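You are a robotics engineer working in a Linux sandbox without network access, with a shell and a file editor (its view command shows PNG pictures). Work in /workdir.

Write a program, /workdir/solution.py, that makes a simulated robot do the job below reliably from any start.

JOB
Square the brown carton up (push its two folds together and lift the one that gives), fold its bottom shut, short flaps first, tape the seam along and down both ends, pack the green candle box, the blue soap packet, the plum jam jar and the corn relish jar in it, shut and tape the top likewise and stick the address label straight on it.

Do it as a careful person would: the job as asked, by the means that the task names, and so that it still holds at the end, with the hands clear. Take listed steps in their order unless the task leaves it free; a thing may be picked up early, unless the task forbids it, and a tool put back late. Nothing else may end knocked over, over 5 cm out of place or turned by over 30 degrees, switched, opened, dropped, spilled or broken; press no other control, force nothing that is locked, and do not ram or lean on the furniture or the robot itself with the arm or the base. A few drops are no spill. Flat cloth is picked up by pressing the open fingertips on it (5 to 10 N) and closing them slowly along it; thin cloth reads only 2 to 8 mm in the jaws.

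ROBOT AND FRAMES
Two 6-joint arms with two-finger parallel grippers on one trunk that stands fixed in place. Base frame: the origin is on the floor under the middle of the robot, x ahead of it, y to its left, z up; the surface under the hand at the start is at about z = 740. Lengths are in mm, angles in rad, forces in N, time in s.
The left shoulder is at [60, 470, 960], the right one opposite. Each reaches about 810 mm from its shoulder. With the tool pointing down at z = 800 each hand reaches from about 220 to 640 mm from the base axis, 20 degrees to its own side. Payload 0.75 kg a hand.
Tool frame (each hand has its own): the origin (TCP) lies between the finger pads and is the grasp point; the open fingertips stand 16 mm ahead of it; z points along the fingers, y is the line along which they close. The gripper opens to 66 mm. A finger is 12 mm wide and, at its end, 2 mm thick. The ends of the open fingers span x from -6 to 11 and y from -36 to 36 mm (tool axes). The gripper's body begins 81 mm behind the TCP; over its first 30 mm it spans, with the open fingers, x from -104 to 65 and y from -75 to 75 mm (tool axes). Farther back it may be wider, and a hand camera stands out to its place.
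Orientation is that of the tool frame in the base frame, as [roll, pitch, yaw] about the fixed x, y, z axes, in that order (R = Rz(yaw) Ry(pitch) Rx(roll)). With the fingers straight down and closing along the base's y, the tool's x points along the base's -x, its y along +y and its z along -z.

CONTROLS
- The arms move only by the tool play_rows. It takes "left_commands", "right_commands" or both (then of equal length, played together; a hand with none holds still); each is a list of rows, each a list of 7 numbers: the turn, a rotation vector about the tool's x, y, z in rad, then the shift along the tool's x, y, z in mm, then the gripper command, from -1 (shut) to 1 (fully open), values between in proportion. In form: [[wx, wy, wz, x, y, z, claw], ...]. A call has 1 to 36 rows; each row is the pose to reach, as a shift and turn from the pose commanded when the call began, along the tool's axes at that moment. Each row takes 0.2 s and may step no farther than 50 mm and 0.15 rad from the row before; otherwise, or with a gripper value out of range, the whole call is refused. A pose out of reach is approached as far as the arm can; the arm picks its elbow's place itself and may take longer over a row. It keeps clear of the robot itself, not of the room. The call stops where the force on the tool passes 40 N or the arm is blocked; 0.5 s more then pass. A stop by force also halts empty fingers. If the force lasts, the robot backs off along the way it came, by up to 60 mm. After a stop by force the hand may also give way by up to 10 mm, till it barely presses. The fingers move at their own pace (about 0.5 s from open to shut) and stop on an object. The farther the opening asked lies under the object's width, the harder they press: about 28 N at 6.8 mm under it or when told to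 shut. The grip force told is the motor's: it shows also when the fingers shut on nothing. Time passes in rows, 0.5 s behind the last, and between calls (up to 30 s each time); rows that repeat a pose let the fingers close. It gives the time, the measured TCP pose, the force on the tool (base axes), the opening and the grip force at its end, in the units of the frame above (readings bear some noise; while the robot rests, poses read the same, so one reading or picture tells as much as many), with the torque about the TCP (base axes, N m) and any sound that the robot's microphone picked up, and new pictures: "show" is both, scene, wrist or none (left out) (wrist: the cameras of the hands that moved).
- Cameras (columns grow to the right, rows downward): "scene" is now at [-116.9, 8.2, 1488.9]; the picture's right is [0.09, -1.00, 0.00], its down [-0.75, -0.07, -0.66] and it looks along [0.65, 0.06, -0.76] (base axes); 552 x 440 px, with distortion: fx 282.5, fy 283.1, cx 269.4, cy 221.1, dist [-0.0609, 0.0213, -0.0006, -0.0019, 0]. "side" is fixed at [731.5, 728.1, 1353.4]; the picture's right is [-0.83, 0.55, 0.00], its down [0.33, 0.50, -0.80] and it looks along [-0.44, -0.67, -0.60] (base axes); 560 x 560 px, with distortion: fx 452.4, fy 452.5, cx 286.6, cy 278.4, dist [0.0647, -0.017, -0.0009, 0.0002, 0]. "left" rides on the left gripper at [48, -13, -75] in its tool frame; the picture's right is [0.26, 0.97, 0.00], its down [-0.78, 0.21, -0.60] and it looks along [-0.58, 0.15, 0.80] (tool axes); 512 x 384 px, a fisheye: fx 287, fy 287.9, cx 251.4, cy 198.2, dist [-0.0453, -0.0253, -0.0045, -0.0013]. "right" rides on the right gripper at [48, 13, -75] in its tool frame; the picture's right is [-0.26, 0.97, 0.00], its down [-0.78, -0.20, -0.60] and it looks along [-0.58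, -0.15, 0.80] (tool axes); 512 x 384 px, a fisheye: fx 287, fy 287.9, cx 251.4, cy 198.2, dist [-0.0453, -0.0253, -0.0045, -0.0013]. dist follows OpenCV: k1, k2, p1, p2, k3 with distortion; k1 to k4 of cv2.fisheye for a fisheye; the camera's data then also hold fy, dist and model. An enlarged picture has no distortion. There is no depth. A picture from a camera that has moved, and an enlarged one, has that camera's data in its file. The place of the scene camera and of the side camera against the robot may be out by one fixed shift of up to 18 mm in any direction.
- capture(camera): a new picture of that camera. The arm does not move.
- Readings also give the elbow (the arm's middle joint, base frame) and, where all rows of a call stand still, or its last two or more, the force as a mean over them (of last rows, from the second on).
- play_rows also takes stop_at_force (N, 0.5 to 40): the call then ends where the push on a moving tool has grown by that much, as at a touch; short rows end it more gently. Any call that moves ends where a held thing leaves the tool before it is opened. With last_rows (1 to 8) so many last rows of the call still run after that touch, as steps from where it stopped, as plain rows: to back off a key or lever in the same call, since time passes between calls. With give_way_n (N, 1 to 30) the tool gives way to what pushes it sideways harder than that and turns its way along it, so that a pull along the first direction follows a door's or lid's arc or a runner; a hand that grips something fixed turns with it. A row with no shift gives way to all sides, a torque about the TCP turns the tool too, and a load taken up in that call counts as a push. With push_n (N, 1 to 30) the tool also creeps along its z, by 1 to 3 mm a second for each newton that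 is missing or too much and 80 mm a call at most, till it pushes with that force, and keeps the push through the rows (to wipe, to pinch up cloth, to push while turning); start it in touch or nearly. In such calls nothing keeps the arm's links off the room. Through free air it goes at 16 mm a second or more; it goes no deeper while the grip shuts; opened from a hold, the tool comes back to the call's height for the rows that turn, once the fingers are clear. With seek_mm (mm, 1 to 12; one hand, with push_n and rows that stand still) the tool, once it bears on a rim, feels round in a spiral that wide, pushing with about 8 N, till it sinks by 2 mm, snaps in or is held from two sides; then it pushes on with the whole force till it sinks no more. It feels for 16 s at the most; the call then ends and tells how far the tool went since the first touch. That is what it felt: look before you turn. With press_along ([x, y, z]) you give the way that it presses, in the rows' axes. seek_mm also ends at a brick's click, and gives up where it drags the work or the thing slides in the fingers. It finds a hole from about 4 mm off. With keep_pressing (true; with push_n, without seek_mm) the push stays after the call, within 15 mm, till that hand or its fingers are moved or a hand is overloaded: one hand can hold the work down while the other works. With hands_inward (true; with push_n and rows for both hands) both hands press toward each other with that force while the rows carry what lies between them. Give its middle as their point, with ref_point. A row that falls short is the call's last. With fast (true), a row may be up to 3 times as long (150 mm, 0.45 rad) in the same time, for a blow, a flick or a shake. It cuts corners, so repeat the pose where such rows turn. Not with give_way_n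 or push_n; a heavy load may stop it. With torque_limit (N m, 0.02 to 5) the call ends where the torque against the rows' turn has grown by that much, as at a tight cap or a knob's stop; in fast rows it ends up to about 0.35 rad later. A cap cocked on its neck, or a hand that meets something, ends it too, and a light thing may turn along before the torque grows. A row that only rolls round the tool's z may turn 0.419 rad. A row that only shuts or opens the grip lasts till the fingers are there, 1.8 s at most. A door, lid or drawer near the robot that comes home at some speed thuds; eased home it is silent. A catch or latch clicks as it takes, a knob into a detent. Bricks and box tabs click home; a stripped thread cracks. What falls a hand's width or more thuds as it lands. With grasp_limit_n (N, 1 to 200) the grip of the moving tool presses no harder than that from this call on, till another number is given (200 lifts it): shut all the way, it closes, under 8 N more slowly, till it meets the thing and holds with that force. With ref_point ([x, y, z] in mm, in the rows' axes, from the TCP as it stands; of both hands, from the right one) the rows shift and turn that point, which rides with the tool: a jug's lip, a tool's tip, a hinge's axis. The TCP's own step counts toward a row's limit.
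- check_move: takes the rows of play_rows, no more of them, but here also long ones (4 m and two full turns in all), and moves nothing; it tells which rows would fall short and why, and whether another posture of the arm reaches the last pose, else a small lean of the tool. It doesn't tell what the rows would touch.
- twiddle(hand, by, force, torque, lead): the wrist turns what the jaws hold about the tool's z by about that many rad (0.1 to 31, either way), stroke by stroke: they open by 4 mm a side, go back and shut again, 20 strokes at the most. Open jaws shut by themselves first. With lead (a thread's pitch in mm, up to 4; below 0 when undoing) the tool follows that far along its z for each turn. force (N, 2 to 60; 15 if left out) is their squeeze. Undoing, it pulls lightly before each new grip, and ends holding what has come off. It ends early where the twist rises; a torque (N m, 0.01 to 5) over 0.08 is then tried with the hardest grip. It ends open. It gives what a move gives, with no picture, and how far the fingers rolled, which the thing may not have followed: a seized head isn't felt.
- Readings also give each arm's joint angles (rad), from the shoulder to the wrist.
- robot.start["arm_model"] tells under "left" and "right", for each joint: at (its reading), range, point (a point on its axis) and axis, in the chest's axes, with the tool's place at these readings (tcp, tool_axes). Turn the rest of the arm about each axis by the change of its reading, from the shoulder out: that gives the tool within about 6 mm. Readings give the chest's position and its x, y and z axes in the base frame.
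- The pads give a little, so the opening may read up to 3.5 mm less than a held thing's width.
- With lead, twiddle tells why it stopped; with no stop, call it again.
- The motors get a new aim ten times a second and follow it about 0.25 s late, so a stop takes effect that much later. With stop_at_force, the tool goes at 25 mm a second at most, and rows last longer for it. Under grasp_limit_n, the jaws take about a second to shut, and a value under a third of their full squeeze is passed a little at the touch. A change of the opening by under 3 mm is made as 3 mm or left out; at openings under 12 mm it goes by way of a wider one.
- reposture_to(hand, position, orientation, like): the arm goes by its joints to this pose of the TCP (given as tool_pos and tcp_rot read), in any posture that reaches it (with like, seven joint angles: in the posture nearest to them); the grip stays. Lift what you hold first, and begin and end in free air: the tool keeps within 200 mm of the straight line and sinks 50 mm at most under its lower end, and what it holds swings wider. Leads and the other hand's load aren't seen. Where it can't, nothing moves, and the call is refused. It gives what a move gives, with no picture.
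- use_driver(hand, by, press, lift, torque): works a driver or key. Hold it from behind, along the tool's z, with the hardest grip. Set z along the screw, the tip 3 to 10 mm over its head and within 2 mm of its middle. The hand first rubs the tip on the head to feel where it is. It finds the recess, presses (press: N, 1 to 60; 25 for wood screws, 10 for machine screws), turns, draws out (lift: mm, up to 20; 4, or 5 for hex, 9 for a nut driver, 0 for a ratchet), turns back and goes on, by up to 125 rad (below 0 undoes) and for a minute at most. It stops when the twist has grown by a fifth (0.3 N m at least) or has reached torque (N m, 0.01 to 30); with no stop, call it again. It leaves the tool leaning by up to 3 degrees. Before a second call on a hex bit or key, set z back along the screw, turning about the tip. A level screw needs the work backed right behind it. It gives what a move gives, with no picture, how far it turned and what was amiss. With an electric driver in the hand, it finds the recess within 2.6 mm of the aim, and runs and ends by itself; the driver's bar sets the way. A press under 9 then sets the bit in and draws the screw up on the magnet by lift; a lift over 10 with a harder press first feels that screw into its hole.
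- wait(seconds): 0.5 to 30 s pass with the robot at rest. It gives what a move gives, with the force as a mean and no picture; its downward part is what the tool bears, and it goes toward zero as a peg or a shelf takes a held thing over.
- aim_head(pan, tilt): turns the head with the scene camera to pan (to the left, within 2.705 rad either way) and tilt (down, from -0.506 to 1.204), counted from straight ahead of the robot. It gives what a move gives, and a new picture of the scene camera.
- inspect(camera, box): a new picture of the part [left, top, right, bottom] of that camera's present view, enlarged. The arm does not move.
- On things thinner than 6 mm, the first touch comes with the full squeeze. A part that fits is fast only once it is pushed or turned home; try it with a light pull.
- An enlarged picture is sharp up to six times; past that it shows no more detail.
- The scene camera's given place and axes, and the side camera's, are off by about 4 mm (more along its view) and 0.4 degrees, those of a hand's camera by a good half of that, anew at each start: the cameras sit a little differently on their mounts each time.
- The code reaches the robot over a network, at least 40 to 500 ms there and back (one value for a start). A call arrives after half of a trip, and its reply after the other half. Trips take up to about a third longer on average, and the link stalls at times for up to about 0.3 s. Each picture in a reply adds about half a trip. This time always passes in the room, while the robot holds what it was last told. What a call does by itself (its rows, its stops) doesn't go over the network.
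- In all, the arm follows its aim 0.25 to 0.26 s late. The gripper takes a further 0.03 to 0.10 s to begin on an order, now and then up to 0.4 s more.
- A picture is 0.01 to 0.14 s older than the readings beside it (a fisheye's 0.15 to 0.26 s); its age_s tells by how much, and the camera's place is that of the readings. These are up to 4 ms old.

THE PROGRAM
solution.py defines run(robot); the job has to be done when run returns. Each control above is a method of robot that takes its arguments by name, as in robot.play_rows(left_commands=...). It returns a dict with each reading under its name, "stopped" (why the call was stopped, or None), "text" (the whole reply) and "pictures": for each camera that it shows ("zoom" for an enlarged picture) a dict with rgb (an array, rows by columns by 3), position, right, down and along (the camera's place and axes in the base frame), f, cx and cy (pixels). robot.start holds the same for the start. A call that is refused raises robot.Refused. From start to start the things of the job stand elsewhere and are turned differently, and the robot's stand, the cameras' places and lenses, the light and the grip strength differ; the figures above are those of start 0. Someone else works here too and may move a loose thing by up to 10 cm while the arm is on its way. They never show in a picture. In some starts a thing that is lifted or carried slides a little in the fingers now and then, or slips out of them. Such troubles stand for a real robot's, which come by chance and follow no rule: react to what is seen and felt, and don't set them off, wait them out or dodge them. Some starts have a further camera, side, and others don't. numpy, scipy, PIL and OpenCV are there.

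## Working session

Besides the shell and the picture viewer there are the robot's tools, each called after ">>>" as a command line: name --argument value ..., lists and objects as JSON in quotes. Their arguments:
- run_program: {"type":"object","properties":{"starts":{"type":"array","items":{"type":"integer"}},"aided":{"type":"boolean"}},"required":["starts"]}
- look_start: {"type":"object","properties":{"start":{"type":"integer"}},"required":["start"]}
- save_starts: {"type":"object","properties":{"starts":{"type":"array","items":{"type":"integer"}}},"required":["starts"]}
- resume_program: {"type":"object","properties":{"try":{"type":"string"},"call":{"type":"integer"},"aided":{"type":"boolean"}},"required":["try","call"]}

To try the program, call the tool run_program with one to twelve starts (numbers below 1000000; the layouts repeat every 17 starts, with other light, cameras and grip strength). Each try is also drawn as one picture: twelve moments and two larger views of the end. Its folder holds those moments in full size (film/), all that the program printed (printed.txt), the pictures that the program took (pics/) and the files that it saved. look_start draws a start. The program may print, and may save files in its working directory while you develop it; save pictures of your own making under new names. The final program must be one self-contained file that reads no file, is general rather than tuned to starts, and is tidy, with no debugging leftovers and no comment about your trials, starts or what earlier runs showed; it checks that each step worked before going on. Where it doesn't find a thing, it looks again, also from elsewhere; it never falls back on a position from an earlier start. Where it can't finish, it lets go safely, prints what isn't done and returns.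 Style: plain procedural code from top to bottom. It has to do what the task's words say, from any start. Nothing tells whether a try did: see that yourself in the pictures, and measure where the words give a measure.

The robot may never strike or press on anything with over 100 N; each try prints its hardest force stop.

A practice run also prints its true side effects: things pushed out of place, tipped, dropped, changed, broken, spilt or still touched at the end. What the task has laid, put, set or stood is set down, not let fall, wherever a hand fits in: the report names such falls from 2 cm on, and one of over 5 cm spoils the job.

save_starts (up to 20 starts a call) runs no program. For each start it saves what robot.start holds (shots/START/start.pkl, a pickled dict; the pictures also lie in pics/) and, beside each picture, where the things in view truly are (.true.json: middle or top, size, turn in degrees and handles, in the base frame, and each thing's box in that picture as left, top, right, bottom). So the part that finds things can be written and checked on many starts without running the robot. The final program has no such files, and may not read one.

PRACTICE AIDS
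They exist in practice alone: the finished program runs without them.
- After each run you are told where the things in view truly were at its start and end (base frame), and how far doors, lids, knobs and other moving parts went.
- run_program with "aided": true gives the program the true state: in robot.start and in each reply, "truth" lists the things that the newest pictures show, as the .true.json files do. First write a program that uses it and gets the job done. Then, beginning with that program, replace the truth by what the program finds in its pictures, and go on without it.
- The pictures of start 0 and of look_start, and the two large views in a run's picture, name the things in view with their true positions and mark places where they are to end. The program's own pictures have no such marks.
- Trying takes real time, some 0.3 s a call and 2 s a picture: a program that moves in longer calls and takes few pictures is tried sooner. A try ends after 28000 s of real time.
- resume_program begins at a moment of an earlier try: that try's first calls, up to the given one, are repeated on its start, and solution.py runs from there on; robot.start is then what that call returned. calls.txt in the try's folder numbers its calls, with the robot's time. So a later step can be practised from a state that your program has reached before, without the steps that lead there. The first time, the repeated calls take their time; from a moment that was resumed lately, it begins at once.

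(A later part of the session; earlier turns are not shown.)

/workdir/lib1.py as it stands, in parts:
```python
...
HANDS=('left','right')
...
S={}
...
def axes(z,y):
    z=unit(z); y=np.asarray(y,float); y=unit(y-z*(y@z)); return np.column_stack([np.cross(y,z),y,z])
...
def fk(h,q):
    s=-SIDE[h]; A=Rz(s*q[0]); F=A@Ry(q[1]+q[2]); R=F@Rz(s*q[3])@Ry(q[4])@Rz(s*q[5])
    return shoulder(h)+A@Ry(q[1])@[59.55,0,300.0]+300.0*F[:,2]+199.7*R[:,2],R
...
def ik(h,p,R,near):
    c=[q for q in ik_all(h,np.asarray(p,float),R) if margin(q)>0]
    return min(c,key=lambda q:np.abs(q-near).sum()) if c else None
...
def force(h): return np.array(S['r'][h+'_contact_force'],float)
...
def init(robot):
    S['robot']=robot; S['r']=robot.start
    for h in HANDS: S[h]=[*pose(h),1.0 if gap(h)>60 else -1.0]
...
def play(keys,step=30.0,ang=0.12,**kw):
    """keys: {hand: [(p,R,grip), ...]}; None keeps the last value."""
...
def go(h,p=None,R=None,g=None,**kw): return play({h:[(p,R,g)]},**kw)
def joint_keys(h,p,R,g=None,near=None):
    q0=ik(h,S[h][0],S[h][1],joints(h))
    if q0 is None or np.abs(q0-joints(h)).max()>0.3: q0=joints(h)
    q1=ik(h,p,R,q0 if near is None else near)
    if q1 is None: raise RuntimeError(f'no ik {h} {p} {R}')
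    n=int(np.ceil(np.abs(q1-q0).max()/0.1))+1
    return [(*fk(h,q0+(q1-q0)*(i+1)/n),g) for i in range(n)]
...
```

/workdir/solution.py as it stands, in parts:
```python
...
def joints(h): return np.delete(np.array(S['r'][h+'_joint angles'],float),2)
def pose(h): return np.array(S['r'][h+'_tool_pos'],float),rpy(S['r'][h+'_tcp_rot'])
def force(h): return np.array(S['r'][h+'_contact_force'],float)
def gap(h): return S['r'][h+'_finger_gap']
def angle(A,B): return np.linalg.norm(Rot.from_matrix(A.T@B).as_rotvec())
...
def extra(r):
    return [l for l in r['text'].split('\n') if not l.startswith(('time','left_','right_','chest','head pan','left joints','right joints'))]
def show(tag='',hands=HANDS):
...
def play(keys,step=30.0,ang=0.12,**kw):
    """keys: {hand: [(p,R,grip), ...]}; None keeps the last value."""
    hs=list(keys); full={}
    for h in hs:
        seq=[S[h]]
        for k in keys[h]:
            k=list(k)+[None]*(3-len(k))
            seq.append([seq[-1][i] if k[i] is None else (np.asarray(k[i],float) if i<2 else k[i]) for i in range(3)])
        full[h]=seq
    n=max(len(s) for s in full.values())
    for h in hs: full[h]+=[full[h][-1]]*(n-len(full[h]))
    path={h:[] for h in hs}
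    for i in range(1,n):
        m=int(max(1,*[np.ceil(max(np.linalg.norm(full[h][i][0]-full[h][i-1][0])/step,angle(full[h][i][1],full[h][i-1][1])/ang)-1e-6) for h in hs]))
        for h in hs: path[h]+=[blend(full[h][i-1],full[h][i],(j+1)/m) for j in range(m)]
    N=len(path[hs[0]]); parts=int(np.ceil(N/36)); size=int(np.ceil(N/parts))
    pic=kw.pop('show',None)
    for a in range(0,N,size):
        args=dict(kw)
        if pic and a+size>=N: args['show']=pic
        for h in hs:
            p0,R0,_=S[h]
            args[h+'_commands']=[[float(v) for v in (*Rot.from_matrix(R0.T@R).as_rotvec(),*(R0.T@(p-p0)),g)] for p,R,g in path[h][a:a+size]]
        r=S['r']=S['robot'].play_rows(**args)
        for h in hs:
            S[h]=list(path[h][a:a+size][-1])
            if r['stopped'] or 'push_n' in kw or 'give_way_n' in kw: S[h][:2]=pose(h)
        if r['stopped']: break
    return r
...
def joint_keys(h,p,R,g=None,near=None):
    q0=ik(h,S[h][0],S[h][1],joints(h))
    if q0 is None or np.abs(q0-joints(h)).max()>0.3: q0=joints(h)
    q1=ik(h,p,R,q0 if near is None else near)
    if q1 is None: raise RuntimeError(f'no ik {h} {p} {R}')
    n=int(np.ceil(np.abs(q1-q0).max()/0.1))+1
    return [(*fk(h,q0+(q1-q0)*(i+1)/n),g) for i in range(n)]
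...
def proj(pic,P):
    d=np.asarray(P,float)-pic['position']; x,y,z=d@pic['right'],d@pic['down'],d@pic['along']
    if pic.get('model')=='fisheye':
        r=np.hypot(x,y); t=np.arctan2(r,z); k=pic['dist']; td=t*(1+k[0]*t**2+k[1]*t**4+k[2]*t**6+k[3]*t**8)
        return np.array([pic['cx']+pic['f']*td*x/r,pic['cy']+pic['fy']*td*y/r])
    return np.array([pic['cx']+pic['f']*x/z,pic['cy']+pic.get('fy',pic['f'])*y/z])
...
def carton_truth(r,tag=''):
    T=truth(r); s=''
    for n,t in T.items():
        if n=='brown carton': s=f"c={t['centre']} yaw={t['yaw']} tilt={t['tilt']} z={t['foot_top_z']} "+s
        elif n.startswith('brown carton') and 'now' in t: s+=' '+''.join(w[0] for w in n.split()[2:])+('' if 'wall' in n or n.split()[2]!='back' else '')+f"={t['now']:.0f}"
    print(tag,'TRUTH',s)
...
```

```bash
cd /workdir; ls runs/009_start3; cat > tmp/an.py <<'E'
import pickle,sys,glob
sys.path.insert(0,'.')
from lib1 import *
log=pickle.load(open(glob.glob('runs/009_start3/**/log.pkl',recursive=True)[0],'rb'))
def jac(h,q):
    p,R=fk(h,q); J=np.zeros((6,6))
    for i in range(6):
        d=q.copy(); d[i]+=1e-5; p2,R2=fk(h,d); J[:3,i]=(p2-p)/1e-2; J[3:,i]=Rot.from_matrix(R2@R.T).as_rotvec()/1e-5
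    return J
for h in ('left',):
  for tag,cmd,r in log:
    q=np.delete(np.array(r[h+'_joint angles']),2); p=np.array(r[h+'_tool_pos']); 
    qc=ik(h,*cmd[h],q); F=np.r_[r[h+'_contact_force'],r[h+'_wrist_torque']]
    print(f'{tag:16s}',p-cmd[h][0],F[:3],((q-qc)*1000).round(0),jac(h,q).T@F)
E
python3 tmp/an.py
```

```text
calls.txt
film
film.png
log.pkl
pics
printed.txt
solution.py
start            [0. 0. 0.] [0.  0.3 0.1] [-0. -0.  1.  2. -0. -3.] [-0.07 -0.03  0.03 -0.05  0.05 -0.03]
wait             [0. 0. 0.] [ 0.   1.2 -0.3] [-0. -0.  1.  2. -0. -3.] [-0.42  0.04  0.18 -0.22  0.08  0.  ]
go               [-0.6  3.2  3.5] [-3.8  4.3 -0.1] [ -4. -11.   6.   0.   9. -10.] [-0.3   0.47  1.79 -0.15  1.24 -0.04]
[0. 0. 1.]-30    [ 3.5 -0.9  7.5] [ 0.9 -0.9  0.9] [ -4.  -8. -14.   0.  10.  -8.] [ 0.03 -0.46 -0.57 -0.01 -0.18  0.01]
[0. 0. 1.]-27    [ 3.2 -0.6  3.3] [-0.6  0.8 -0.2] [-4. -2. -8.  0. -0. -8.] [-0.08  0.08  0.26 -0.07  0.1  -0.02]
[0. 0. 1.]-24    [2.4 0.3 0.3] [-0.8  0.4  0.2] [-4.  2. -4.  0. -1. -8.] [ 0.17 -0.12  0.12  0.01  0.08 -0.06]
[0. 0. 1.]-21    [ 1.4  0.8 -2.7] [-0.2 -0.3 -0.3] [-4.  6.  0.  0. -4. -8.] [ 0.17  0.03 -0.05  0.06 -0.12  0.  ]
[0. 0. 1.]-18    [ 0.2  2.1 -5.6] [-1.1  1.3 -1.1] [-4.  9.  4.  0. -3. -8.] [-0.08  0.56  0.72 -0.07  0.23 -0.04]
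[0. 0. 1.]-15    [-1.   3.3 -8.6] [-2.   0.6 -1.6] [-4. 13.  9.  0. -4. -8.] [0.41 0.81 0.92 0.17 0.26 0.01]
[0. 0. 1.]0      [ -2.6   4.4 -17.9] [-0.4 -0.1 -2.4] [-3. 29. 14.  0. -7. -8.] [ 0.19  1.08  0.64  0.06 -0.06 -0.03]
[0. 0. 1.]30     [ -1.6   3.9 -17.2] [-0.2  0.7 -2.5] [-4. 27. 15.  0. -7. -8.] [-0.21  1.17  0.82 -0.08  0.05  0.02]
[0. 0. 1.]27     [ -1.8   4.  -13.9] [ 0.1 -0.2 -2. ] [-4. 24.  9.  0.  3. -8.] [ 0.06  1.06  0.62  0.    0.06 -0.02]
[0. 0. 1.]24     [ -0.9   2.6 -10.8] [ 0.4 -1.3 -1.2] [-4. 22.  3.  0.  5. -8.] [ 0.35  0.59  0.08  0.12 -0.17 -0.01]
[0. 0. 1.]21     [-0.2  2.1 -7.9] [ 1.7 -1.3 -1.1] [-3. 19. -3.  0.  9. -8.] [-0.05  0.55 -0.16 -0.04 -0.3  -0.02]
[0. 0. 1.]18     [ 1.4  0.9 -5.9] [ 5.  -4.5  0.8] [-3. 16. -7.  0.  5. -8.] [ 0.09 -0.61 -2.03 -0.01 -1.24 -0.06]
[0. 0. 1.]15     [ 1.4  1.1 -4.1] [ 4.4 -4.2  1.1] [-3. 13. -7.  0.  6. -8.] [ 0.11 -0.74 -1.95  0.04 -1.13  0.  ]
[0. 0. 1.]0      [ 2.7 -0.3  5.1] [ 2.1 -1.4  0.9] [ -3.  -2. -13.   0.   9.  -8.] [-0.14 -0.45 -0.85 -0.07 -0.37 -0.03]
[1. 0. 0.]-30    [  2.    0.7 -10. ] [ 4.5 -4.2 -0.9] [ -4.  31. -14.   0.  10.  -7.] [-0.01  0.07 -1.59 -0.04 -1.15 -0.03]
[1. 0. 0.]-27    [ -2.1   0.8 -10.1] [ 2.  -2.  -0.7] [ 3. 20.  1.  0.  3. -1.] [ 0.03  0.13 -0.68 -0.   -0.56 -0.01]
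[1. 0. 0.]-24    [-3.1  1.5 -8.7] [-1.5  0.6 -1.9] [ 3. 13.  7.  0. -1. -0.] [0.28 0.86 0.87 0.09 0.18 0.  ]
[1. 0. 0.]-21    [-2.5  1.2 -5.6] [-2.5  2.5 -1.4] [ 2.  8.  8.  0. -1. -1.] [-0.04  0.8   1.39 -0.02  0.62 -0.  ]
[1. 0. 0.]-18    [-2.4  0.7 -2.8] [-3.3  2.7 -1.1] [ 4.  1. 10.  0. -1. -2.] [0.14 0.68 1.51 0.03 0.75 0.  ]
[1. 0. 0.]-15    [-2.1  0.4  0.8] [-3.6  4.  -1.2] [ 2. -8.  8.  0. -1. -3.] [-0.23  0.8   1.88 -0.08  0.99  0.01]
[1. 0. 0.]0      [-2.5 -0.4  2.4] [-4.6  4.2 -1.4] [  3. -11.   9.   0.  -3.   1.] [-0.02  0.93  2.13 -0.06  1.14 -0.01]
[1. 0. 0.]30     [-2.4 -0.2  2.5] [-5.   4.2 -0.3] [  4. -11.   9.   0.  -2.  -1.] [-0.04  0.45  1.82 -0.01  1.23  0.01]
[1. 0. 0.]27     [ 1.6 -1.   2.4] [ 0.6 -0.7  0.4] [  0.   2. -11.   0.   5.  -5.] [ 0.08 -0.12 -0.23 -0.02 -0.04 -0.  ]
[1. 0. 0.]24     [ 2.7  0.3 -1.3] [ 2.7 -2.5  1.1] [ -4.  10. -11.   0.   5.  -9.] [ 0.11 -0.7  -1.27  0.   -0.65 -0.01]
[1. 0. 0.]21     [ 1.9  1.2 -6.3] [ 5.1 -3.4  0.2] [-4. 18. -8.  0.  4. -8.] [-0.32 -0.43 -1.72 -0.16 -1.14 -0.01]
[1. 0. 0.]18     [ 1.7  1.1 -9.6] [ 5.3 -4.8 -0.2] [ -4.  26. -11.   0.   4.  -7.] [ 0.15 -0.31 -1.92  0.02 -1.34 -0.02]
[1. 0. 0.]15     [  1.3   1.7 -13.2] [ 6.8 -5.5 -0.5] [ -4.  32. -11.   0.   5.  -8.] [-0.05 -0.29 -2.32 -0.08 -1.65 -0.04]
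[1. 0. 0.]0      [  1.3   0.8 -12.7] [ 5.7 -4.7 -0.9] [ -3.  35. -12.   0.   6.  -8.] [-0.09 -0.01 -1.87 -0.06 -1.38 -0.03]
[0. 1. 0.]-30    [1.  4.7 1.8] [-5.1  4.5 -1.1] [ -8. -14.  17.   0.  -6. -12.] [ 0.15  0.88  2.16  0.02  1.29 -0.01]
[0. 1. 0.]-27    [1.3 1.1 1.5] [-1.5  2.3  1.2] [-3. -3. -1.  0.  3. -6.] [-0.33 -0.45  0.39 -0.12  0.53  0.02]
[0. 1. 0.]-24    [ 1.5 -0.9  0.3] [ 2.4 -2.2  1.7] [  0.   5. -11.   0.   5.  -4.] [-0.07 -0.94 -1.31  0.01 -0.55  0.04]
[0. 1. 0.]-21    [ 0.1 -0.5 -4.8] [ 2.8 -4.   1.1] [ 1. 12. -4.  0.  1. -2.] [ 0.45 -0.73 -1.56  0.15 -0.83  0.03]
[0. 1. 0.]-18    [ 0.7 -0.8 -6.6] [ 4.6 -3.6  0.8] [  0.  19. -11.   0.   5.  -4.] [-0.26 -0.65 -1.78 -0.09 -1.03 -0.  ]
[0. 1. 0.]-15    [ -0.9  -0.6 -11.3] [ 4.8 -4.4  0.2] [ 3. 26. -8.  0.  3. -2.] [-0.03 -0.45 -1.85 -0.02 -1.19  0.  ]
[0. 1. 0.]0      [ -0.2  -0.5 -13.2] [ 5.  -5.8  0. ] [  1.  33. -10.   0.   4.  -3.] [ 0.48 -0.47 -2.2   0.19 -1.43  0.  ]
[0. 1. 0.]30     [ -0.9  -2.2 -12.4] [ 5.1 -3.7 -1.5] [  4.  33. -11.   0.   2.   1.] [-0.17  0.33 -1.47 -0.06 -1.18  0.01]
[0. 1. 0.]27     [ -1.4   1.8 -12.5] [ 2.4 -0.9 -0.9] [-1. 25.  2.  0. -2. -6.] [-0.39  0.21 -0.54 -0.16 -0.52  0.01]
[0. 1. 0.]24     [ -2.1   3.2 -12.1] [-0.8  0.9 -2.6] [-2. 19. 11.  0. -5. -7.] [-0.1   1.16  0.96 -0.07  0.1   0.01]
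[0. 1. 0.]21     [-1.5  3.1 -9. ] [-1.6  2.2 -2.1] [-4. 12. 10.  0. -5. -7.] [-0.3   1.03  1.27 -0.12  0.39 -0.02]
[0. 1. 0.]18     [-0.3  2.8 -5.2] [-3.7  2.6 -1.4] [-3.  6.  7.  0. -3. -9.] [ 0.2   0.87  1.68  0.02  0.82 -0.03]
[0. 1. 0.]15     [ 0.4  2.  -1.7] [-4.   4.1 -1.7] [-5. -0.  5.  0. -2. -8.] [-0.24  1.06  2.1  -0.14  1.04 -0.03]
[0. 1. 0.]0      [0.2 2.3 2.6] [-4.1  3.9 -0.4] [ -4.  -9.   9.   0.  -3. -10.] [-0.08  0.41  1.67 -0.09  1.02 -0.02]
wait             [0.2 2.  2.3] [-5.5  4.6 -1.5] [-4. -9.  8.  0. -3. -8.] [ 0.1   1.01  2.41  0.02  1.31 -0.01]
rnd              [ 4.82 -1.59 -7.63] [ 4.3 -4.3  0.4] [ -6.  32. -19.   1.   4.  -7.] [ 0.12 -0.36 -1.97  0.04 -1.3  -0.02]
rnd              [-1.01 -1.4   4.67] [-7.1  6.  -0.1] [ 3. -9.  1.  1.  4. -3.] [-0.45  1.05  2.22  0.01  1.64 -0.01]
rnd              [-1.18 -0.58 -7.08] [ 4.2 -3.  -1.3] [ 3. 20. -5. -3.  5. -2.] [-0.1   0.3  -1.29  0.22 -0.75 -0.04]
rnd              [-0.71  1.43  2.04] [-5.9  3.3 -0.6] [ -0. -16.  16.  -0. -11.  -2.] [0.71 0.46 1.9  0.25 1.18 0.  ]
rnd              [-2.1  -1.97  2.74] [-6.3  4.7 -1.1] [ 3. -3. -8.  7.  9. -1.] [-0.09  0.77  1.97  0.18  1.43  0.03]
rnd              [ -1.48  -0.74 -11.53] [ 5.9 -3.4 -2.3] [  5.  29. -13.  -7.  10.   5.] [-0.59  0.53 -1.51 -0.07 -1.27  0.02]
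rnd              [  1.06   0.92 -10.42] [ 5.4 -4.6 -1. ] [-2. 26. -6. -1. -3. -3.] [-0.1  -0.24 -2.19  0.11 -1.43  0.01]Traceback (most recent call last):
  File "/workdir/tmp/an.py", line 14, in <module>
    print(f'{tag:16s}',p-cmd[h][0],F[:3],((q-qc)*1000).round(0),jac(h,q).T@F)
                                           ~^~~
TypeError: unsupported operand type(s) for -: 'float' and 'NoneType'
```

```bash
cd /workdir; cat lib1.py > solution.py; cat >> solution.py <<'E'
import pickle
def run(robot):
    init(robot); log=[]
    def rec(tag):
        r=S['r']; log.append((tag,{h:(S[h][0].copy(),S[h][1].copy()) for h in HANDS},{k:v for k,v in r.items() if k not in('pictures','truth')}))
    rec('start'); rng=np.random.default_rng(1)
    for base in ([0.3,0.2,1.7,0,1.1,0.3],[0.1,-0.3,2.1,0.6,1.2,-0.3],[0.2,0.55,0.9,-0.5,1.2,0.3],[0.3,-0.1,2.0,1.2,0.9,0.0]):
        base=np.array(base); q=base.copy()
        for k in range(9):
            sg=rng.choice([-1,1],6)
            q0=base-0.12*sg; q1=base+0.0*sg
            keys={}
            for h in HANDS:
                keys[h]=joint_keys(h,*fk(h,q0),near=q0) if k==0 else [fk(h,q0)]
            n=max(len(v) for v in keys.values())
            for h in HANDS: keys[h]=keys[h]+[keys[h][-1]]*(n-len(keys[h]))+[fk(h,q1)]
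            play(keys,step=30); rec(('mv',sg,q1))
    r=robot.capture(camera='scene')
    D=axes(-Z,Y)
    play({'right':joint_keys('right',np.array([280,-500,900.]),D,-1)})
    go('right',[280,-500,790]); rec('down')
    for k in range(16):
        go('right',S['right'][0]-3*Z); rec('down')
        if force('right')[2]>22: break
    for k in range(14):
        go('right',S['right'][0]+3*Z); rec('up')
    pickle.dump(log,open('log.pkl','wb'))
E
```

```text
(no output)
```

>>> run_program --starts '[5,11]'

```text
start 5: the program ran to its end; ended at 120 s after 67 calls; force stops 0; side effects: none; picture: runs/010_start5/film.png
truly, at the start (base frame, mm): brown carton middle [315.0, 105.0, 742.0], turned -90.0 degrees; green candle box middle [301.0, 426.0, 760.0], turned 119.0 degrees; brown carton inside top [270.0, 105.0, 828.0], turned -90.0 degrees; blue soap packet middle [302.0, 311.0, 755.0], turned -111.0 degrees; plum jam jar middle [205.0, 405.0, 773.0], turned -90.0 degrees; corn relish jar middle [205.0, 305.0, 773.0], turned -90.0 degrees; address label middle [395.0, -300.0, 815.0], turned -90.0 degrees; label feeder middle [421.0, -300.0, 777.0], turned -90.0 degrees; red tape gun middle [450.0, 406.0, 769.0], turned -82.0 degrees
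truly, at the end (base frame, mm): brown carton middle [315.0, 105.0, 742.0], turned -90.0 degrees; green candle box middle [301.0, 426.0, 760.0], turned 119.0 degrees; brown carton inside top [270.0, 105.0, 828.0], turned -90.0 degrees; blue soap packet middle [302.0, 311.0, 755.0], turned -111.0 degrees; plum jam jar middle [205.0, 405.0, 773.0], turned -90.0 degrees; corn relish jar middle [205.0, 305.0, 773.0], turned -90.0 degrees; address label middle [395.0, -300.0, 815.0], turned -90.0 degrees; label feeder middle [421.0, -300.0, 777.0], turned -90.0 degrees; brown carton left top flap middle [405.0, 140.0, 749.0], turned to 0.0 degrees (shut 90.0, open 0.0); brown carton left wall middle [315.0, 140.0, 749.0], turned to 2.0 degrees (shut 90.0, open 0.0); brown carton front top flap middle [409.0, 105.0, 742.0], turned to 0.0 degrees (shut 90.0, open 0.0); red tape gun middle [450.0, 406.0, 769.0], turned -82.0 degrees; brown carton left bottom flap middle [225.0, 140.0, 749.0], turned to 0.0 degrees (shut 90.0, open 0.0); brown carton front bottom flap middle [221.0, 105.0, 742.0], turned to 0.0 degrees (shut 90.0, open 0.0); leaflet middle [669.0, 20.0, 873.0], turned -90.0 degrees; brown carton back top flap middle [409.0, -65.0, 752.0], turned to 0.0 degrees (shut 90.0, open 0.0)
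truly, parts that move: brown carton left top flap turns from 90 (shut) to 0 (open) degrees: 0 at the start, 0 to 0 on the way, 0 at the end; brown carton front top flap turns from 90 (shut) to 0 (open) degrees: 0 at the start, 0 to 0 on the way, 0 at the end; brown carton left wall turns from 90 (shut) to 0 (open) degrees: 2 at the start, 2 to 2 on the way, 2 at the end; brown carton right top flap turns from 90 (shut) to 0 (open) degrees: -0 at the start, -0 to -0 on the way, -0 at the end; brown carton back top flap turns from 90 (shut) to 0 (open) degrees: 0 at the start, 0 to 0 on the way, 0 at the end; brown carton right wall turns from 90 (shut) to 0 (open) degrees: 2 at the start, 2 to 2 on the way, 2 at the end; brown carton left bottom flap turns from 90 (shut) to 0 (open) degrees: 0 at the start, 0 to 0 on the way, 0 at the end; brown carton back wall turns from 90 (shut) to 0 (open) degrees: 178 at the start, 178 to 178 on the way, 178 at the end

start 11: the program ran to its end; ended at 125 s after 66 calls; force stops 0; side effects: none; picture: runs/010_start11/film.png
truly, at the start (base frame, mm): brown carton middle [322.0, 52.0, 742.0], turned -80.0 degrees; green candle box middle [359.0, 437.0, 760.0], turned -92.0 degrees; brown carton inside top [278.0, 45.0, 828.0], turned -80.0 degrees; blue soap packet middle [363.0, 340.0, 755.0], turned -1.0 degrees; plum jam jar middle [282.0, 440.0, 773.0], turned -179.0 degrees; corn relish jar middle [273.0, 312.0, 773.0], turned -25.0 degrees; address label middle [407.0, -308.0, 815.0], turned -123.0 degrees; brown carton left wall middle [316.0, 87.0, 749.0], turned to 2.0 degrees (shut 90.0, open 0.0); brown carton left bottom flap middle [227.0, 72.0, 749.0], turned to 0.0 degrees (shut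 90.0, open 0.0); brown carton front bottom flap middle [229.0, 37.0, 742.0], turned to 0.0 degrees (shut 90.0, open 0.0); brown carton left top flap middle [405.0, 102.0, 749.0], turned to 0.0 degrees (shut 90.0, open 0.0); brown carton front top flap middle [414.0, 68.0, 742.0], turned to 0.0 degrees (shut 90.0, open 0.0); brown carton back wall middle [351.0, -115.0, 752.0], turned to 178.0 degrees (shut 90.0, open 0.0); brown carton back bottom flap middle [258.0, -131.0, 752.0], turned to 0.0 degrees (shut 90.0, open 0.0); brown carton back top flap middle [443.0, -99.0, 752.0], turned to 0.0 degrees (shut 90.0, open 0.0); red tape gun middle [517.0, 445.0, 769.0], turned -100.0 degrees
truly, at the end (base frame, mm): brown carton middle [322.0, 52.0, 742.0], turned -80.0 degrees; green candle box middle [359.0, 437.0, 760.0], turned -92.0 degrees; brown carton inside top [278.0, 45.0, 828.0], turned -80.0 degrees; blue soap packet middle [363.0, 340.0, 755.0], turned -1.0 degrees; plum jam jar middle [282.0, 440.0, 773.0], turned -179.0 degrees; corn relish jar middle [273.0, 312.0, 773.0], turned -25.0 degrees; address label middle [407.0, -308.0, 815.0], turned -123.0 degrees; label feeder middle [429.0, -322.0, 777.0], turned -123.0 degrees; brown carton left top flap middle [405.0, 102.0, 749.0], turned to 0.0 degrees (shut 90.0, open 0.0); brown carton front top flap middle [414.0, 68.0, 742.0], turned to 0.0 degrees (shut 90.0, open 0.0); brown carton left wall middle [316.0, 87.0, 749.0], turned to 2.0 degrees (shut 90.0, open 0.0); brown carton right wall middle [356.0, -150.0, 745.0], turned to 2.0 degrees (shut 90.0, open 0.0); brown carton back bottom flap middle [258.0, -131.0, 752.0], turned to 0.0 degrees (shut 90.0, open 0.0); red tape gun middle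 [517.0, 445.0, 769.0], turned -100.0 degrees; brown carton left bottom flap middle [227.0, 72.0, 749.0], turned to 0.0 degrees (shut 90.0, open 0.0); brown carton back wall middle [351.0, -115.0, 752.0], turned to 178.0 degrees (shut 90.0, open 0.0)
truly, parts that move: brown carton left wall turns from 90 (shut) to 0 (open) degrees: 2 at the start, 2 to 2 on the way, 2 at the end; brown carton left bottom flap turns from 90 (shut) to 0 (open) degrees: 0 at the start, 0 to 0 on the way, 0 at the end; brown carton front bottom flap turns from 90 (shut) to 0 (open) degrees: 0 at the start, 0 to 0 on the way, 0 at the end; brown carton left top flap turns from 90 (shut) to 0 (open) degrees: 0 at the start, 0 to 0 on the way, 0 at the end; brown carton front top flap turns from 90 (shut) to 0 (open) degrees: 0 at the start, 0 to 0 on the way, 0 at the end; brown carton back wall turns from 90 (shut) to 0 (open) degrees: 178 at the start, 178 to 178 on the way, 178 at the end; brown carton back bottom flap turns from 90 (shut) to 0 (open) degrees: 0 at the start, 0 to 0 on the way, 0 at the end; brown carton back top flap turns from 90 (shut) to 0 (open) degrees: 0 at the start, 0 to 0 on the way, 0 at the end
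```

```bash
cd /workdir; cat > tmp/an.py <<'E'
import pickle,sys,glob
sys.path.insert(0,'.')
from lib1 import *
for f in sorted(glob.glob('runs/01[01]_*/log.pkl')):
  log=pickle.load(open(f,'rb')); print(f)
  for h in HANDS:
    D={}
    for tag,cmd,r in log:
        if tag[0]!='mv': continue
        q=np.delete(np.array(r[h+'_joint angles']),2)
        D.setdefault(tuple(tag[2]),[]).append((tag[1],(q-tag[2])*1000))
    for b,v in D.items():
        sg=np.array([a for a,_ in v]); e=np.array([a for _,a in v])
        fit=[np.linalg.lstsq(np.c_[np.ones(len(e)),-sg[:,j]],e[:,j],rcond=None) for j in range(6)]
        print(h[0],np.array(b),'off',np.array([a[0][0] for a in fit]).round(0),'w',np.array([a[0][1] for a in fit]).round(0),'rms',np.array([np.sqrt(a[1].sum()/9) for a in fit]).round(1))
  if 'start5' in f:
   for tag,cmd,r in log:
    if tag in('down','up'):
        h='right';q=np.delete(np.array(r[h+'_joint angles']),2);qc=ik(h,*cmd[h],q)
        print(tag,cmd[h][0][2],r[h+'_tool_pos'],r[h+'_contact_force'],((q-qc)*1000).round(0))
E
python3 tmp/an.py
```

```text
runs/010_start11/log.pkl
l [0.3 0.2 1.7 0.  1.1 0.3] off [-3. 10. -3.  2.  6. -5.] w [ 4. 17.  9.  3.  7.  1.] rms [2.  4.3 4.4 2.1 3.4 3. ]
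l [ 0.1 -0.3  2.1  0.6  1.2 -0.3] off [-4.  2.  0.  2.  3. -2.] w [ 5. 15.  9.  5.  8.  9.] rms [5.3 2.8 2.5 2.  2.5 5.5]
l [ 0.2   0.55  0.9  -0.5   1.2   0.3 ] off [-1. 18. -7.  8.  5. -5.] w [ 3. 22.  1.  3.  7.  4.] rms [2.9 4.4 8.1 2.5 5.1 4.4]
l [ 0.3 -0.1  2.   1.2  0.9  0. ] off [-2.  5.  2. -4.  2. -0.] w [ 5. 14. 11.  6.  5.  2.] rms [3.1 3.1 6.3 4.  4.1 6.7]
r [0.3 0.2 1.7 0.  1.1 0.3] off [ -8.   6.   4.  24.   0. -15.] w [ 5. 17.  7.  4.  5.  7.] rms [3.5 2.7 4.9 3.  4.1 4.9]
r [ 0.1 -0.3  2.1  0.6  1.2 -0.3] off [-19.   1.   7.  21.  12. -19.] w [ 5. 18.  8.  6.  5.  8.] rms [5.  4.5 6.5 2.8 2.7 6.4]
r [ 0.2   0.55  0.9  -0.5   1.2   0.3 ] off [-10.  16.   3.  28.  -2. -10.] w [ 2. 22.  9.  3. 10.  4.] rms [ 1.7  5.8 12.2  2.7  7.7  3.5]
r [ 0.3 -0.1  2.   1.2  0.9  0. ] off [-12.  -1.   8.  17.  17. -11.] w [ 3. 16. 11.  5.  6.  5.] rms [2.5 5.3 5.6 4.3 3.  4.4]
runs/010_start5/log.pkl
l [0.3 0.2 1.7 0.  1.1 0.3] off [ 1. 12.  0. -4.  3.  2.] w [ 4. 20. 10.  4.  5.  5.] rms [1.7 2.  2.5 2.3 2.7 2.8]
l [ 0.1 -0.3  2.1  0.6  1.2 -0.3] off [ 1.  2.  1. -6.  1.  1.] w [ 5. 17. 10.  5.  6.  4.] rms [2.  3.8 5.4 1.6 2.9 4.4]
l [ 0.2   0.55  0.9  -0.5   1.2   0.3 ] off [ 0. 20. -4.  2.  6. -4.] w [ 3. 22.  7.  4.  5.  3.] rms [2.  4.9 9.6 2.1 5.2 3.5]
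l [ 0.3 -0.1  2.   1.2  0.9  0. ] off [ 0.  8. -0. -9.  1.  3.] w [ 4. 17. 10.  6.  7.  3.] rms [2.2 2.3 2.5 2.9 1.9 4.3]
r [0.3 0.2 1.7 0.  1.1 0.3] off [ 1. 12. -5. -4.  6.  1.] w [ 3. 19. 10.  3.  6.  2.] rms [3.  3.6 4.4 2.2 2.2 4. ]
r [ 0.1 -0.3  2.1  0.6  1.2 -0.3] off [-1.  1.  2. -4.  2.  0.] w [ 6. 16. 10.  4.  3.  5.] rms [1.2 2.6 2.4 2.2 2.3 2.9]
r [ 0.2   0.55  0.9  -0.5   1.2   0.3 ] off [ 1. 18. -5.  2.  6. -3.] w [ 1. 22.  1.  4.  6.  5.] rms [1.8 6.8 9.2 2.6 3.6 3.3]
r [ 0.3 -0.1  2.   1.2  0.9  0. ] off [  2.   5.   1. -11.  -2.   3.] w [ 4. 16.  9.  4.  5.  4.] rms [2.8 1.6 3.5 4.1 3.5 4.4]
down 790.0 [286.1, -498.5, 794.9] [1.5, -0.6, 2.9] [ 10. -16.  -9.   2.   7.  10.]
down 787.0 [286.1, -498.6, 791.6] [1.7, 0.8, 2.5] [ 10. -14. -11.   2.   5.   9.]
down 784.0 [286.5, -498.9, 788.5] [1.9, 0.8, 2.3] [  9. -13. -10.   2.   5.   9.]
down 781.0 [286.5, -498.7, 785.4] [2.2, 0.1, 2.4] [  9. -13. -10.   2.   5.   9.]
down 778.0 [286.6, -499.7, 782.2] [1.4, -0.9, 2.8] [  5. -12. -11.   2.   5.   5.]
down 775.0 [286.0, -499.8, 779.2] [1.2, -0.5, 2.4] [  3. -14.  -8.   2.   3.   3.]
down 772.0 [285.2, -499.8, 776.4] [0.9, 0.2, 2.6] [  3. -16.  -8.   2.   6.   2.]
down 769.0 [285.9, -499.9, 773.5] [0.7, -0.3, 2.4] [  3. -17.  -9.   2.   6.   3.]
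down 766.0 [285.6, -499.9, 770.3] [0.4, -1.2, 2.1] [  3. -16.  -7.   0.   4.   3.]
down 763.0 [285.5, -499.7, 767.4] [0.9, -1.0, 1.9] [  3. -17.  -7.   0.   5.   3.]
down 760.0 [285.4, -499.9, 763.8] [1.1, -1.2, 2.1] [  3. -15.  -6.   0.   2.   3.]
down 757.0 [285.4, -499.8, 760.9] [1.3, -0.7, 2.8] [  5. -15.  -6.   0.   3.   3.]
down 754.0 [285.1, -499.6, 758.3] [0.4, -1.3, 3.0] [  5. -16.  -6.   0.   4.   3.]
down 751.0 [284.5, -499.8, 756.3] [-4.0, -1.4, 15.0] [  5. -21.  -6.   0.  12.   3.]
down 748.0 [284.7, -500.0, 756.1] [-6.5, -1.4, 29.1] [  3. -35.  -3.   0.  22.   3.]
up 751.0 [284.7, -500.0, 756.1] [-6.8, -0.3, 27.0] [  3. -21.  -4.   0.   9.   3.]
up 754.0 [284.5, -499.9, 756.2] [0.5, 1.7, 12.7] [ 3. -7. -4.  0. -3.  3.]
up 757.0 [282.4, -499.6, 756.3] [0.0, 1.5, -1.9] [ 3.  4. -4.  0. -4.  3.]
up 760.0 [280.5, -499.2, 757.5] [2.4, -0.8, -4.0] [ 3. 13. -4.  0. -3.  3.]
up 763.0 [280.7, -499.2, 760.5] [2.2, -0.4, -5.0] [ 3. 12. -4.  0. -3.  3.]
up 766.0 [280.4, -499.2, 763.7] [3.2, -0.3, -3.6] [ 3. 12. -4.  0. -2.  2.]
up 769.0 [280.5, -499.2, 767.1] [3.2, -0.2, -5.0] [ 3. 10. -4.  2. -1.  2.]
up 772.0 [280.4, -499.0, 769.9] [2.9, 0.1, -3.4] [ 3. 10. -3.  2. -1.  2.]
up 775.0 [280.0, -498.8, 772.5] [2.1, 1.0, -4.4] [ 5. 14. -3.  2. -3.  2.]
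up 778.0 [279.9, -498.9, 775.4] [2.0, 0.6, -4.4] [ 5. 13. -2.  2. -3.  2.]
up 781.0 [278.8, -499.1, 777.3] [1.3, 0.4, -3.5] [ 5. 17. -1.  2. -5.  2.]
up 784.0 [278.6, -498.9, 780.6] [0.2, 0.5, -3.3] [ 5. 16.  0.  2. -5.  2.]
up 787.0 [277.6, -498.6, 784.6] [0.3, 0.5, -4.0] [ 5. 11.  1.  2.  2.  2.]
up 790.0 [277.5, -498.7, 786.8] [-0.1, -0.4, -3.5] [ 3. 13.  3.  2. -2.  2.]
```

```bash
cd /workdir
cat > lib2.py <<'E'
import numpy as np, cv2, time
from scipy.spatial.transform import Rotation as Rot
np.set_printoptions(precision=1,suppress=True,linewidth=160)
HANDS=('left','right')
SIDE={'left':1.0,'right':-1.0}
X,Y,Z=np.eye(3)
LIMITS=np.array([[-3.0,3.0],[-1.78,1.19],[0.07,3.07],[-3.0,3.0],[-1.80,2.16],[-3.0,3.0]])
UPPER=np.hypot(59.55,300.0); CRANK=np.arctan2(59.55,300.0)
S={}; ARM={}
class Trouble(Exception): pass
def unit(v):
    v=np.asarray(v,float); return v/np.linalg.norm(v)
def turn(axis,deg): return Rot.from_rotvec(unit(axis)*np.radians(deg)).as_matrix()
def rpy(r): return Rot.from_euler('xyz',r).as_matrix()
def axes(z,y):
    z=unit(z); y=np.asarray(y,float); y=unit(y-z*(y@z)); return np.column_stack([np.cross(y,z),y,z])
def axes_x(z,x): return axes(z,np.cross(z,x))
def Rz(a): c,s=np.cos(a),np.sin(a); return np.array([[c,-s,0],[s,c,0],[0,0,1.]])
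def Ry(a): c,s=np.cos(a),np.sin(a); return np.array([[c,0,s],[0,1.,0],[-s,0,c]])
def sind(a): return np.sin(np.radians(a))
def cosd(a): return np.cos(np.radians(a))
def shoulder(h): return np.array([60.0,470.0*SIDE[h],960.0])
def fk(h,q):
    s=-SIDE[h]; A=Rz(s*q[0]); F=A@Ry(q[1]+q[2]); R=F@Rz(s*q[3])@Ry(q[4])@Rz(s*q[5])
    return shoulder(h)+A@Ry(q[1])@[59.55,0,300.0]+300.0*F[:,2]+199.7*R[:,2],R
def ik_all(h,p,R):
    s=-SIDE[h]; w=p-199.7*R[:,2]-shoulder(h); d=np.linalg.norm(w)
    if d>UPPER+299.0 or d<60: return []
    az=np.arctan2(w[1],w[0]); pitch=np.arctan2(np.hypot(w[0],w[1]),w[2])
    a=np.arccos((UPPER**2+d*d-300.0**2)/(2*UPPER*d)); b=np.arccos((300.0**2+d*d-UPPER**2)/(600.0*d))
    q1=pitch-a-CRANK; q2=pitch+b-q1
    W=(Rz(az)@Ry(q1+q2)).T@R; out=[]
    for sg in (1,-1):
        q4=sg*np.arccos(np.clip(W[2,2],-1,1))
        out.append(np.array([s*az,q1,q2,s*np.arctan2(sg*W[1,2],sg*W[0,2]),q4,s*np.arctan2(sg*W[2,1],-sg*W[2,0])]))
    return out
def margin(q): return min((q-LIMITS[:,0]).min(),(LIMITS[:,1]-q).min())
def ik(h,p,R,near):
    c=[q for q in ik_all(h,np.asarray(p,float),R) if margin(q)>0]
    return min(c,key=lambda q:np.abs(q-near).sum()) if c else None
def joints(h): return np.delete(np.array(S['r'][h+'_joint angles'],float),2)
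def pose(h): return np.array(S['r'][h+'_tool_pos'],float),rpy(S['r'][h+'_tcp_rot'])
def force(h): return np.array(S['r'][h+'_contact_force'],float)
def gap(h): return S['r'][h+'_finger_gap']
def angle(A,B): return np.linalg.norm(Rot.from_matrix(A.T@B).as_rotvec())
def aim(h): return ARM[h]['aim']
def play_of(q):
    r=UPPER*np.sin(q[1]+CRANK)+300*np.sin(q[1]+q[2])
    return np.array([4,11+0.021*r,9.5,4,6,4])/1000, np.array([0,0.07*(r-235),0,0,3,0])/1000
def adopt(h):
    """The commanded pose is the measured one."""
    a=ARM[h]; p,R=pose(h); a['cmd']=(p,R); a['aim']=[p,R,a['aim'][2]]
    q=ik(h,p,R,joints(h)); q=joints(h) if q is None else q
    w,sag=play_of(q); a['q']=q; a['target']=q+a['bias']; a['slack']=np.clip((sag-a['bias'])/w,-1,1)
def init(robot,anchor=True):
    S['robot']=robot; S['r']=robot.start
    for h in HANDS:
        ARM[h]={'aim':[None,None,1.0 if gap(h)>60 else -1.0],'bias':np.zeros(6)}
        adopt(h)
    if anchor:
        for h in HANDS: reanchor(h)
def reanchor(h):
    p,R=pose(h)
    S['r']=S['robot'].reposture_to(hand=h,position=[float(v) for v in p],orientation=[float(v) for v in S['r'][h+'_tcp_rot']],like=S['r'][h+'_joint angles'])
    adopt(h)
    if not any('measured one' in l for l in extra(S['r'])): ARM[h]['cmd']=(p,R)
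def extra(r):
    return [l for l in r['text'].split('\n') if not l.startswith(('time','left_','right_','chest','head pan','left joints','right joints','stops so far'))]
def show(tag='',hands=HANDS):
    r=S['r']
    for h in hands:
        p,R=pose(h)
        print(f"{tag} {h[0]} t={r['time']} p={p} e={p-aim(h)[0]} ae={np.degrees(angle(R,aim(h)[1])):.1f} F={force(h)} gap={gap(h)}/{r[h+'_finger_force']}")
    if extra(r): print('    ',extra(r))
def blend(a,b,t):
    return [a[0]+(b[0]-a[0])*t,a[1]@Rot.from_rotvec(Rot.from_matrix(a[1].T@b[1]).as_rotvec()*t).as_matrix(),b[2]]
def divide(seqs,step,ang):
    n=len(next(iter(seqs.values()))); out={h:[] for h in seqs}
    for i in range(1,n):
        m=int(max(1,*[np.ceil(max(np.linalg.norm(s[i][0]-s[i-1][0])/step,angle(s[i][1],s[i-1][1])/ang)-1e-6) for s in seqs.values()]))
        for h,s in seqs.items(): out[h]+=[blend(s[i-1],s[i],(j+1)/m) for j in range(m)]
    return out
def play(keys,step=25.0,ang=0.11,**kw):
    """keys: {hand: [(p,R,grip), ...]}; None keeps the last value."""
    full={}
    for h in keys:
        seq=[aim(h)]
        for k in keys[h]:
            k=list(k)+[None]*(3-len(k))
            seq.append([seq[-1][i] if k[i] is None else (np.asarray(k[i],float) if i<2 else k[i]) for i in range(3)])
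        full[h]=seq
    n=max(len(s) for s in full.values())
    for h in full: full[h]+=[full[h][-1]]*(n-len(full[h]))
    want=divide(full,step,ang); cmds={}; new={}
    for h in want:
        a=dict(ARM[h]); cmds[h]=[[*a['cmd'],a['aim'][2]]]
        for p,R,g in want[h]:
            q=ik(h,p,R,a['q'])
            if q is None or np.abs(q-a['q']).max()>0.7: raise Trouble(f'{h} hand cannot reach {p} z={R[:,2].round(2).tolist()} from {a["q"].round(2).tolist()} {None if q is None else q.round(2).tolist()}')
            t=q+a['bias']; a['slack']=np.clip(a['slack']+(t-a['target'])/0.001,-1,1); a['target']=t; a['q']=q
            w,sag=play_of(q); cmds[h].append([*fk(h,t+w*a['slack']-sag),g])
        a['aim']=want[h][-1]; new[h]=a
    path=divide(cmds,49.0,0.148)
    N=len(next(iter(path.values()))); size=int(np.ceil(N/np.ceil(N/36)))
    pic=kw.pop('show',None)
    for h in new: ARM[h]=new[h]
    for i in range(0,N,size):
        args=dict(kw)
        if pic and i+size>=N: args['show']=pic
        for h in path:
            p0,R0=ARM[h]['cmd']
            args[h+'_commands']=[[float(v) for v in (*Rot.from_matrix(R0.T@R).as_rotvec(),*(R0.T@(p-p0)),g)] for p,R,g in path[h][i:i+size]]
        r=S['r']=S['robot'].play_rows(**args)
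        for h in path:
            ARM[h]['cmd']=tuple(path[h][i:i+size][-1][:2])
            if r['stopped'] or 'push_n' in kw or 'give_way_n' in kw or h+' hand out of reach' in r['text']: adopt(h)
        if r['stopped']: break
    return r
def go(h,p=None,R=None,g=None,**kw): return play({h:[(p,R,g)]},**kw)
def settle(hands,tol=1.2,n=3):
    for _ in range(n):
        todo=[h for h in hands if np.linalg.norm(pose(h)[0]-aim(h)[0])>tol or angle(pose(h)[1],aim(h)[1])>0.02]
        if not todo: return
        for h in todo:
            q=ik(h,*pose(h),joints(h)); q=joints(h) if q is None else q
            e=ARM[h]['q']-q; e[np.abs(e)<0.0015]=0
            ARM[h]['bias']=np.clip(ARM[h]['bias']+0.8*e,-0.04,0.04)
        play({h:[(None,)] for h in todo})
def joint_keys(h,p,R,g=None,near=None):
    q0=ARM[h]['q']; q1=ik(h,p,R,q0 if near is None else near)
    if q1 is None: raise Trouble(f'no ik {h} {p} {R}')
    n=int(np.ceil(np.abs(q1-q0).max()/0.08))+1
    return [(*fk(h,q0+(q1-q0)*(i+1)/n),g) for i in range(n)]
def swing(h,p,R,g=None,near=None,**kw):
    kw.setdefault('step',45); kw.setdefault('ang',0.14)
    return play({h:joint_keys(h,p,R,g,near)},**kw)
def proj(pic,P):
    d=np.asarray(P,float)-pic['position']; x,y,z=d@pic['right'],d@pic['down'],d@pic['along']
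    if pic.get('model')=='fisheye':
        r=np.hypot(x,y); t=np.arctan2(r,z); k=pic['dist']; td=t*(1+k[0]*t**2+k[1]*t**4+k[2]*t**6+k[3]*t**8)
        return np.array([pic['cx']+pic['f']*td*x/r,pic['cy']+pic['fy']*td*y/r])
    return np.array([pic['cx']+pic['f']*x/z,pic['cy']+pic.get('fy',pic['f'])*y/z])
def zoom(cam,P,w,pic=None):
    pic=pic or S['robot'].start['pictures'].get(cam) or S['robot'].capture(camera=cam)['pictures'][cam]
    u=proj(pic,P); H,W=pic['rgb'].shape[:2]; k=H/W
    return S['robot'].inspect(camera=cam,box=[int(max(0,u[0]-w)),int(max(0,u[1]-w*k)),int(min(W-1,u[0]+w)),int(min(H-1,u[1]+w*k))])
def truth(r): return {t['name']:t for t in r.get('truth',[])}
def carton_truth(r,tag=''):
    T=truth(r); s=''
    for n,t in sorted(T.items()):
        if n=='brown carton': s=f"c={t['centre']} yaw={t['yaw']} tilt={t['tilt']} z={t['foot_top_z']} "+s
        elif n.startswith('brown carton') and 'now' in t: s+=' '+''.join(w[0] for w in n.split()[2:])+f"={t['now']:.0f}"
    print(tag,'TRUTH',s)
def tip(P,R): return P-16*R[:,2]
E
cat lib2.py > solution.py; cat >> solution.py <<'E'
def run(robot):
    init(robot); T=truth(robot.start); show('anch')
    c=np.array(T['brown carton']['centre']); yaw=np.radians(T['brown carton']['yaw'])
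    u=-np.array([np.cos(yaw),np.sin(yaw),0]); a=np.cross(u,Z)   # u: to the left, a: away
    L=c+122*u; Rr=c-292*u; L[2]=Rr[2]=740
    RL=axes(-Z,u); RR=axes(-Z+0.2*u,u)
    play({'left':[(tip(L+10*u+Z*150,RL),RL,-1),(tip(L+10*u+Z*20,RL),)],'right':[(tip(Rr-10*u+Z*150,RR),RR,-1),(tip(Rr-10*u+Z*20,RR),)]}); show('above')
    settle(HANDS); show('settled')
    play({'left':[(tip(L+10*u+Z*3.5,RL),RL)],'right':[(tip(Rr-10*u+Z*2,RR),RR)]},step=10); show('low')
    for d in (3,0,-3,-6):
        play({'left':[(tip(L+d*u+Z*3.5,RL),RL)],'right':[(tip(Rr-d*u+Z*2,RR),RR)]},step=5); show(f'd={d}')
    go('right',tip(Rr+7*u+Z*30,RR),step=8); show('lift')
    for d in (10,14,18,22):
        go('right',tip(Rr+d*u+Z*30,RR),step=8); show(f'sq{d}')
        carton_truth(zoom('side',c-85*u+Z*50,170))
        if S['r']['stopped']: break
E
```

```text
(no output)
```

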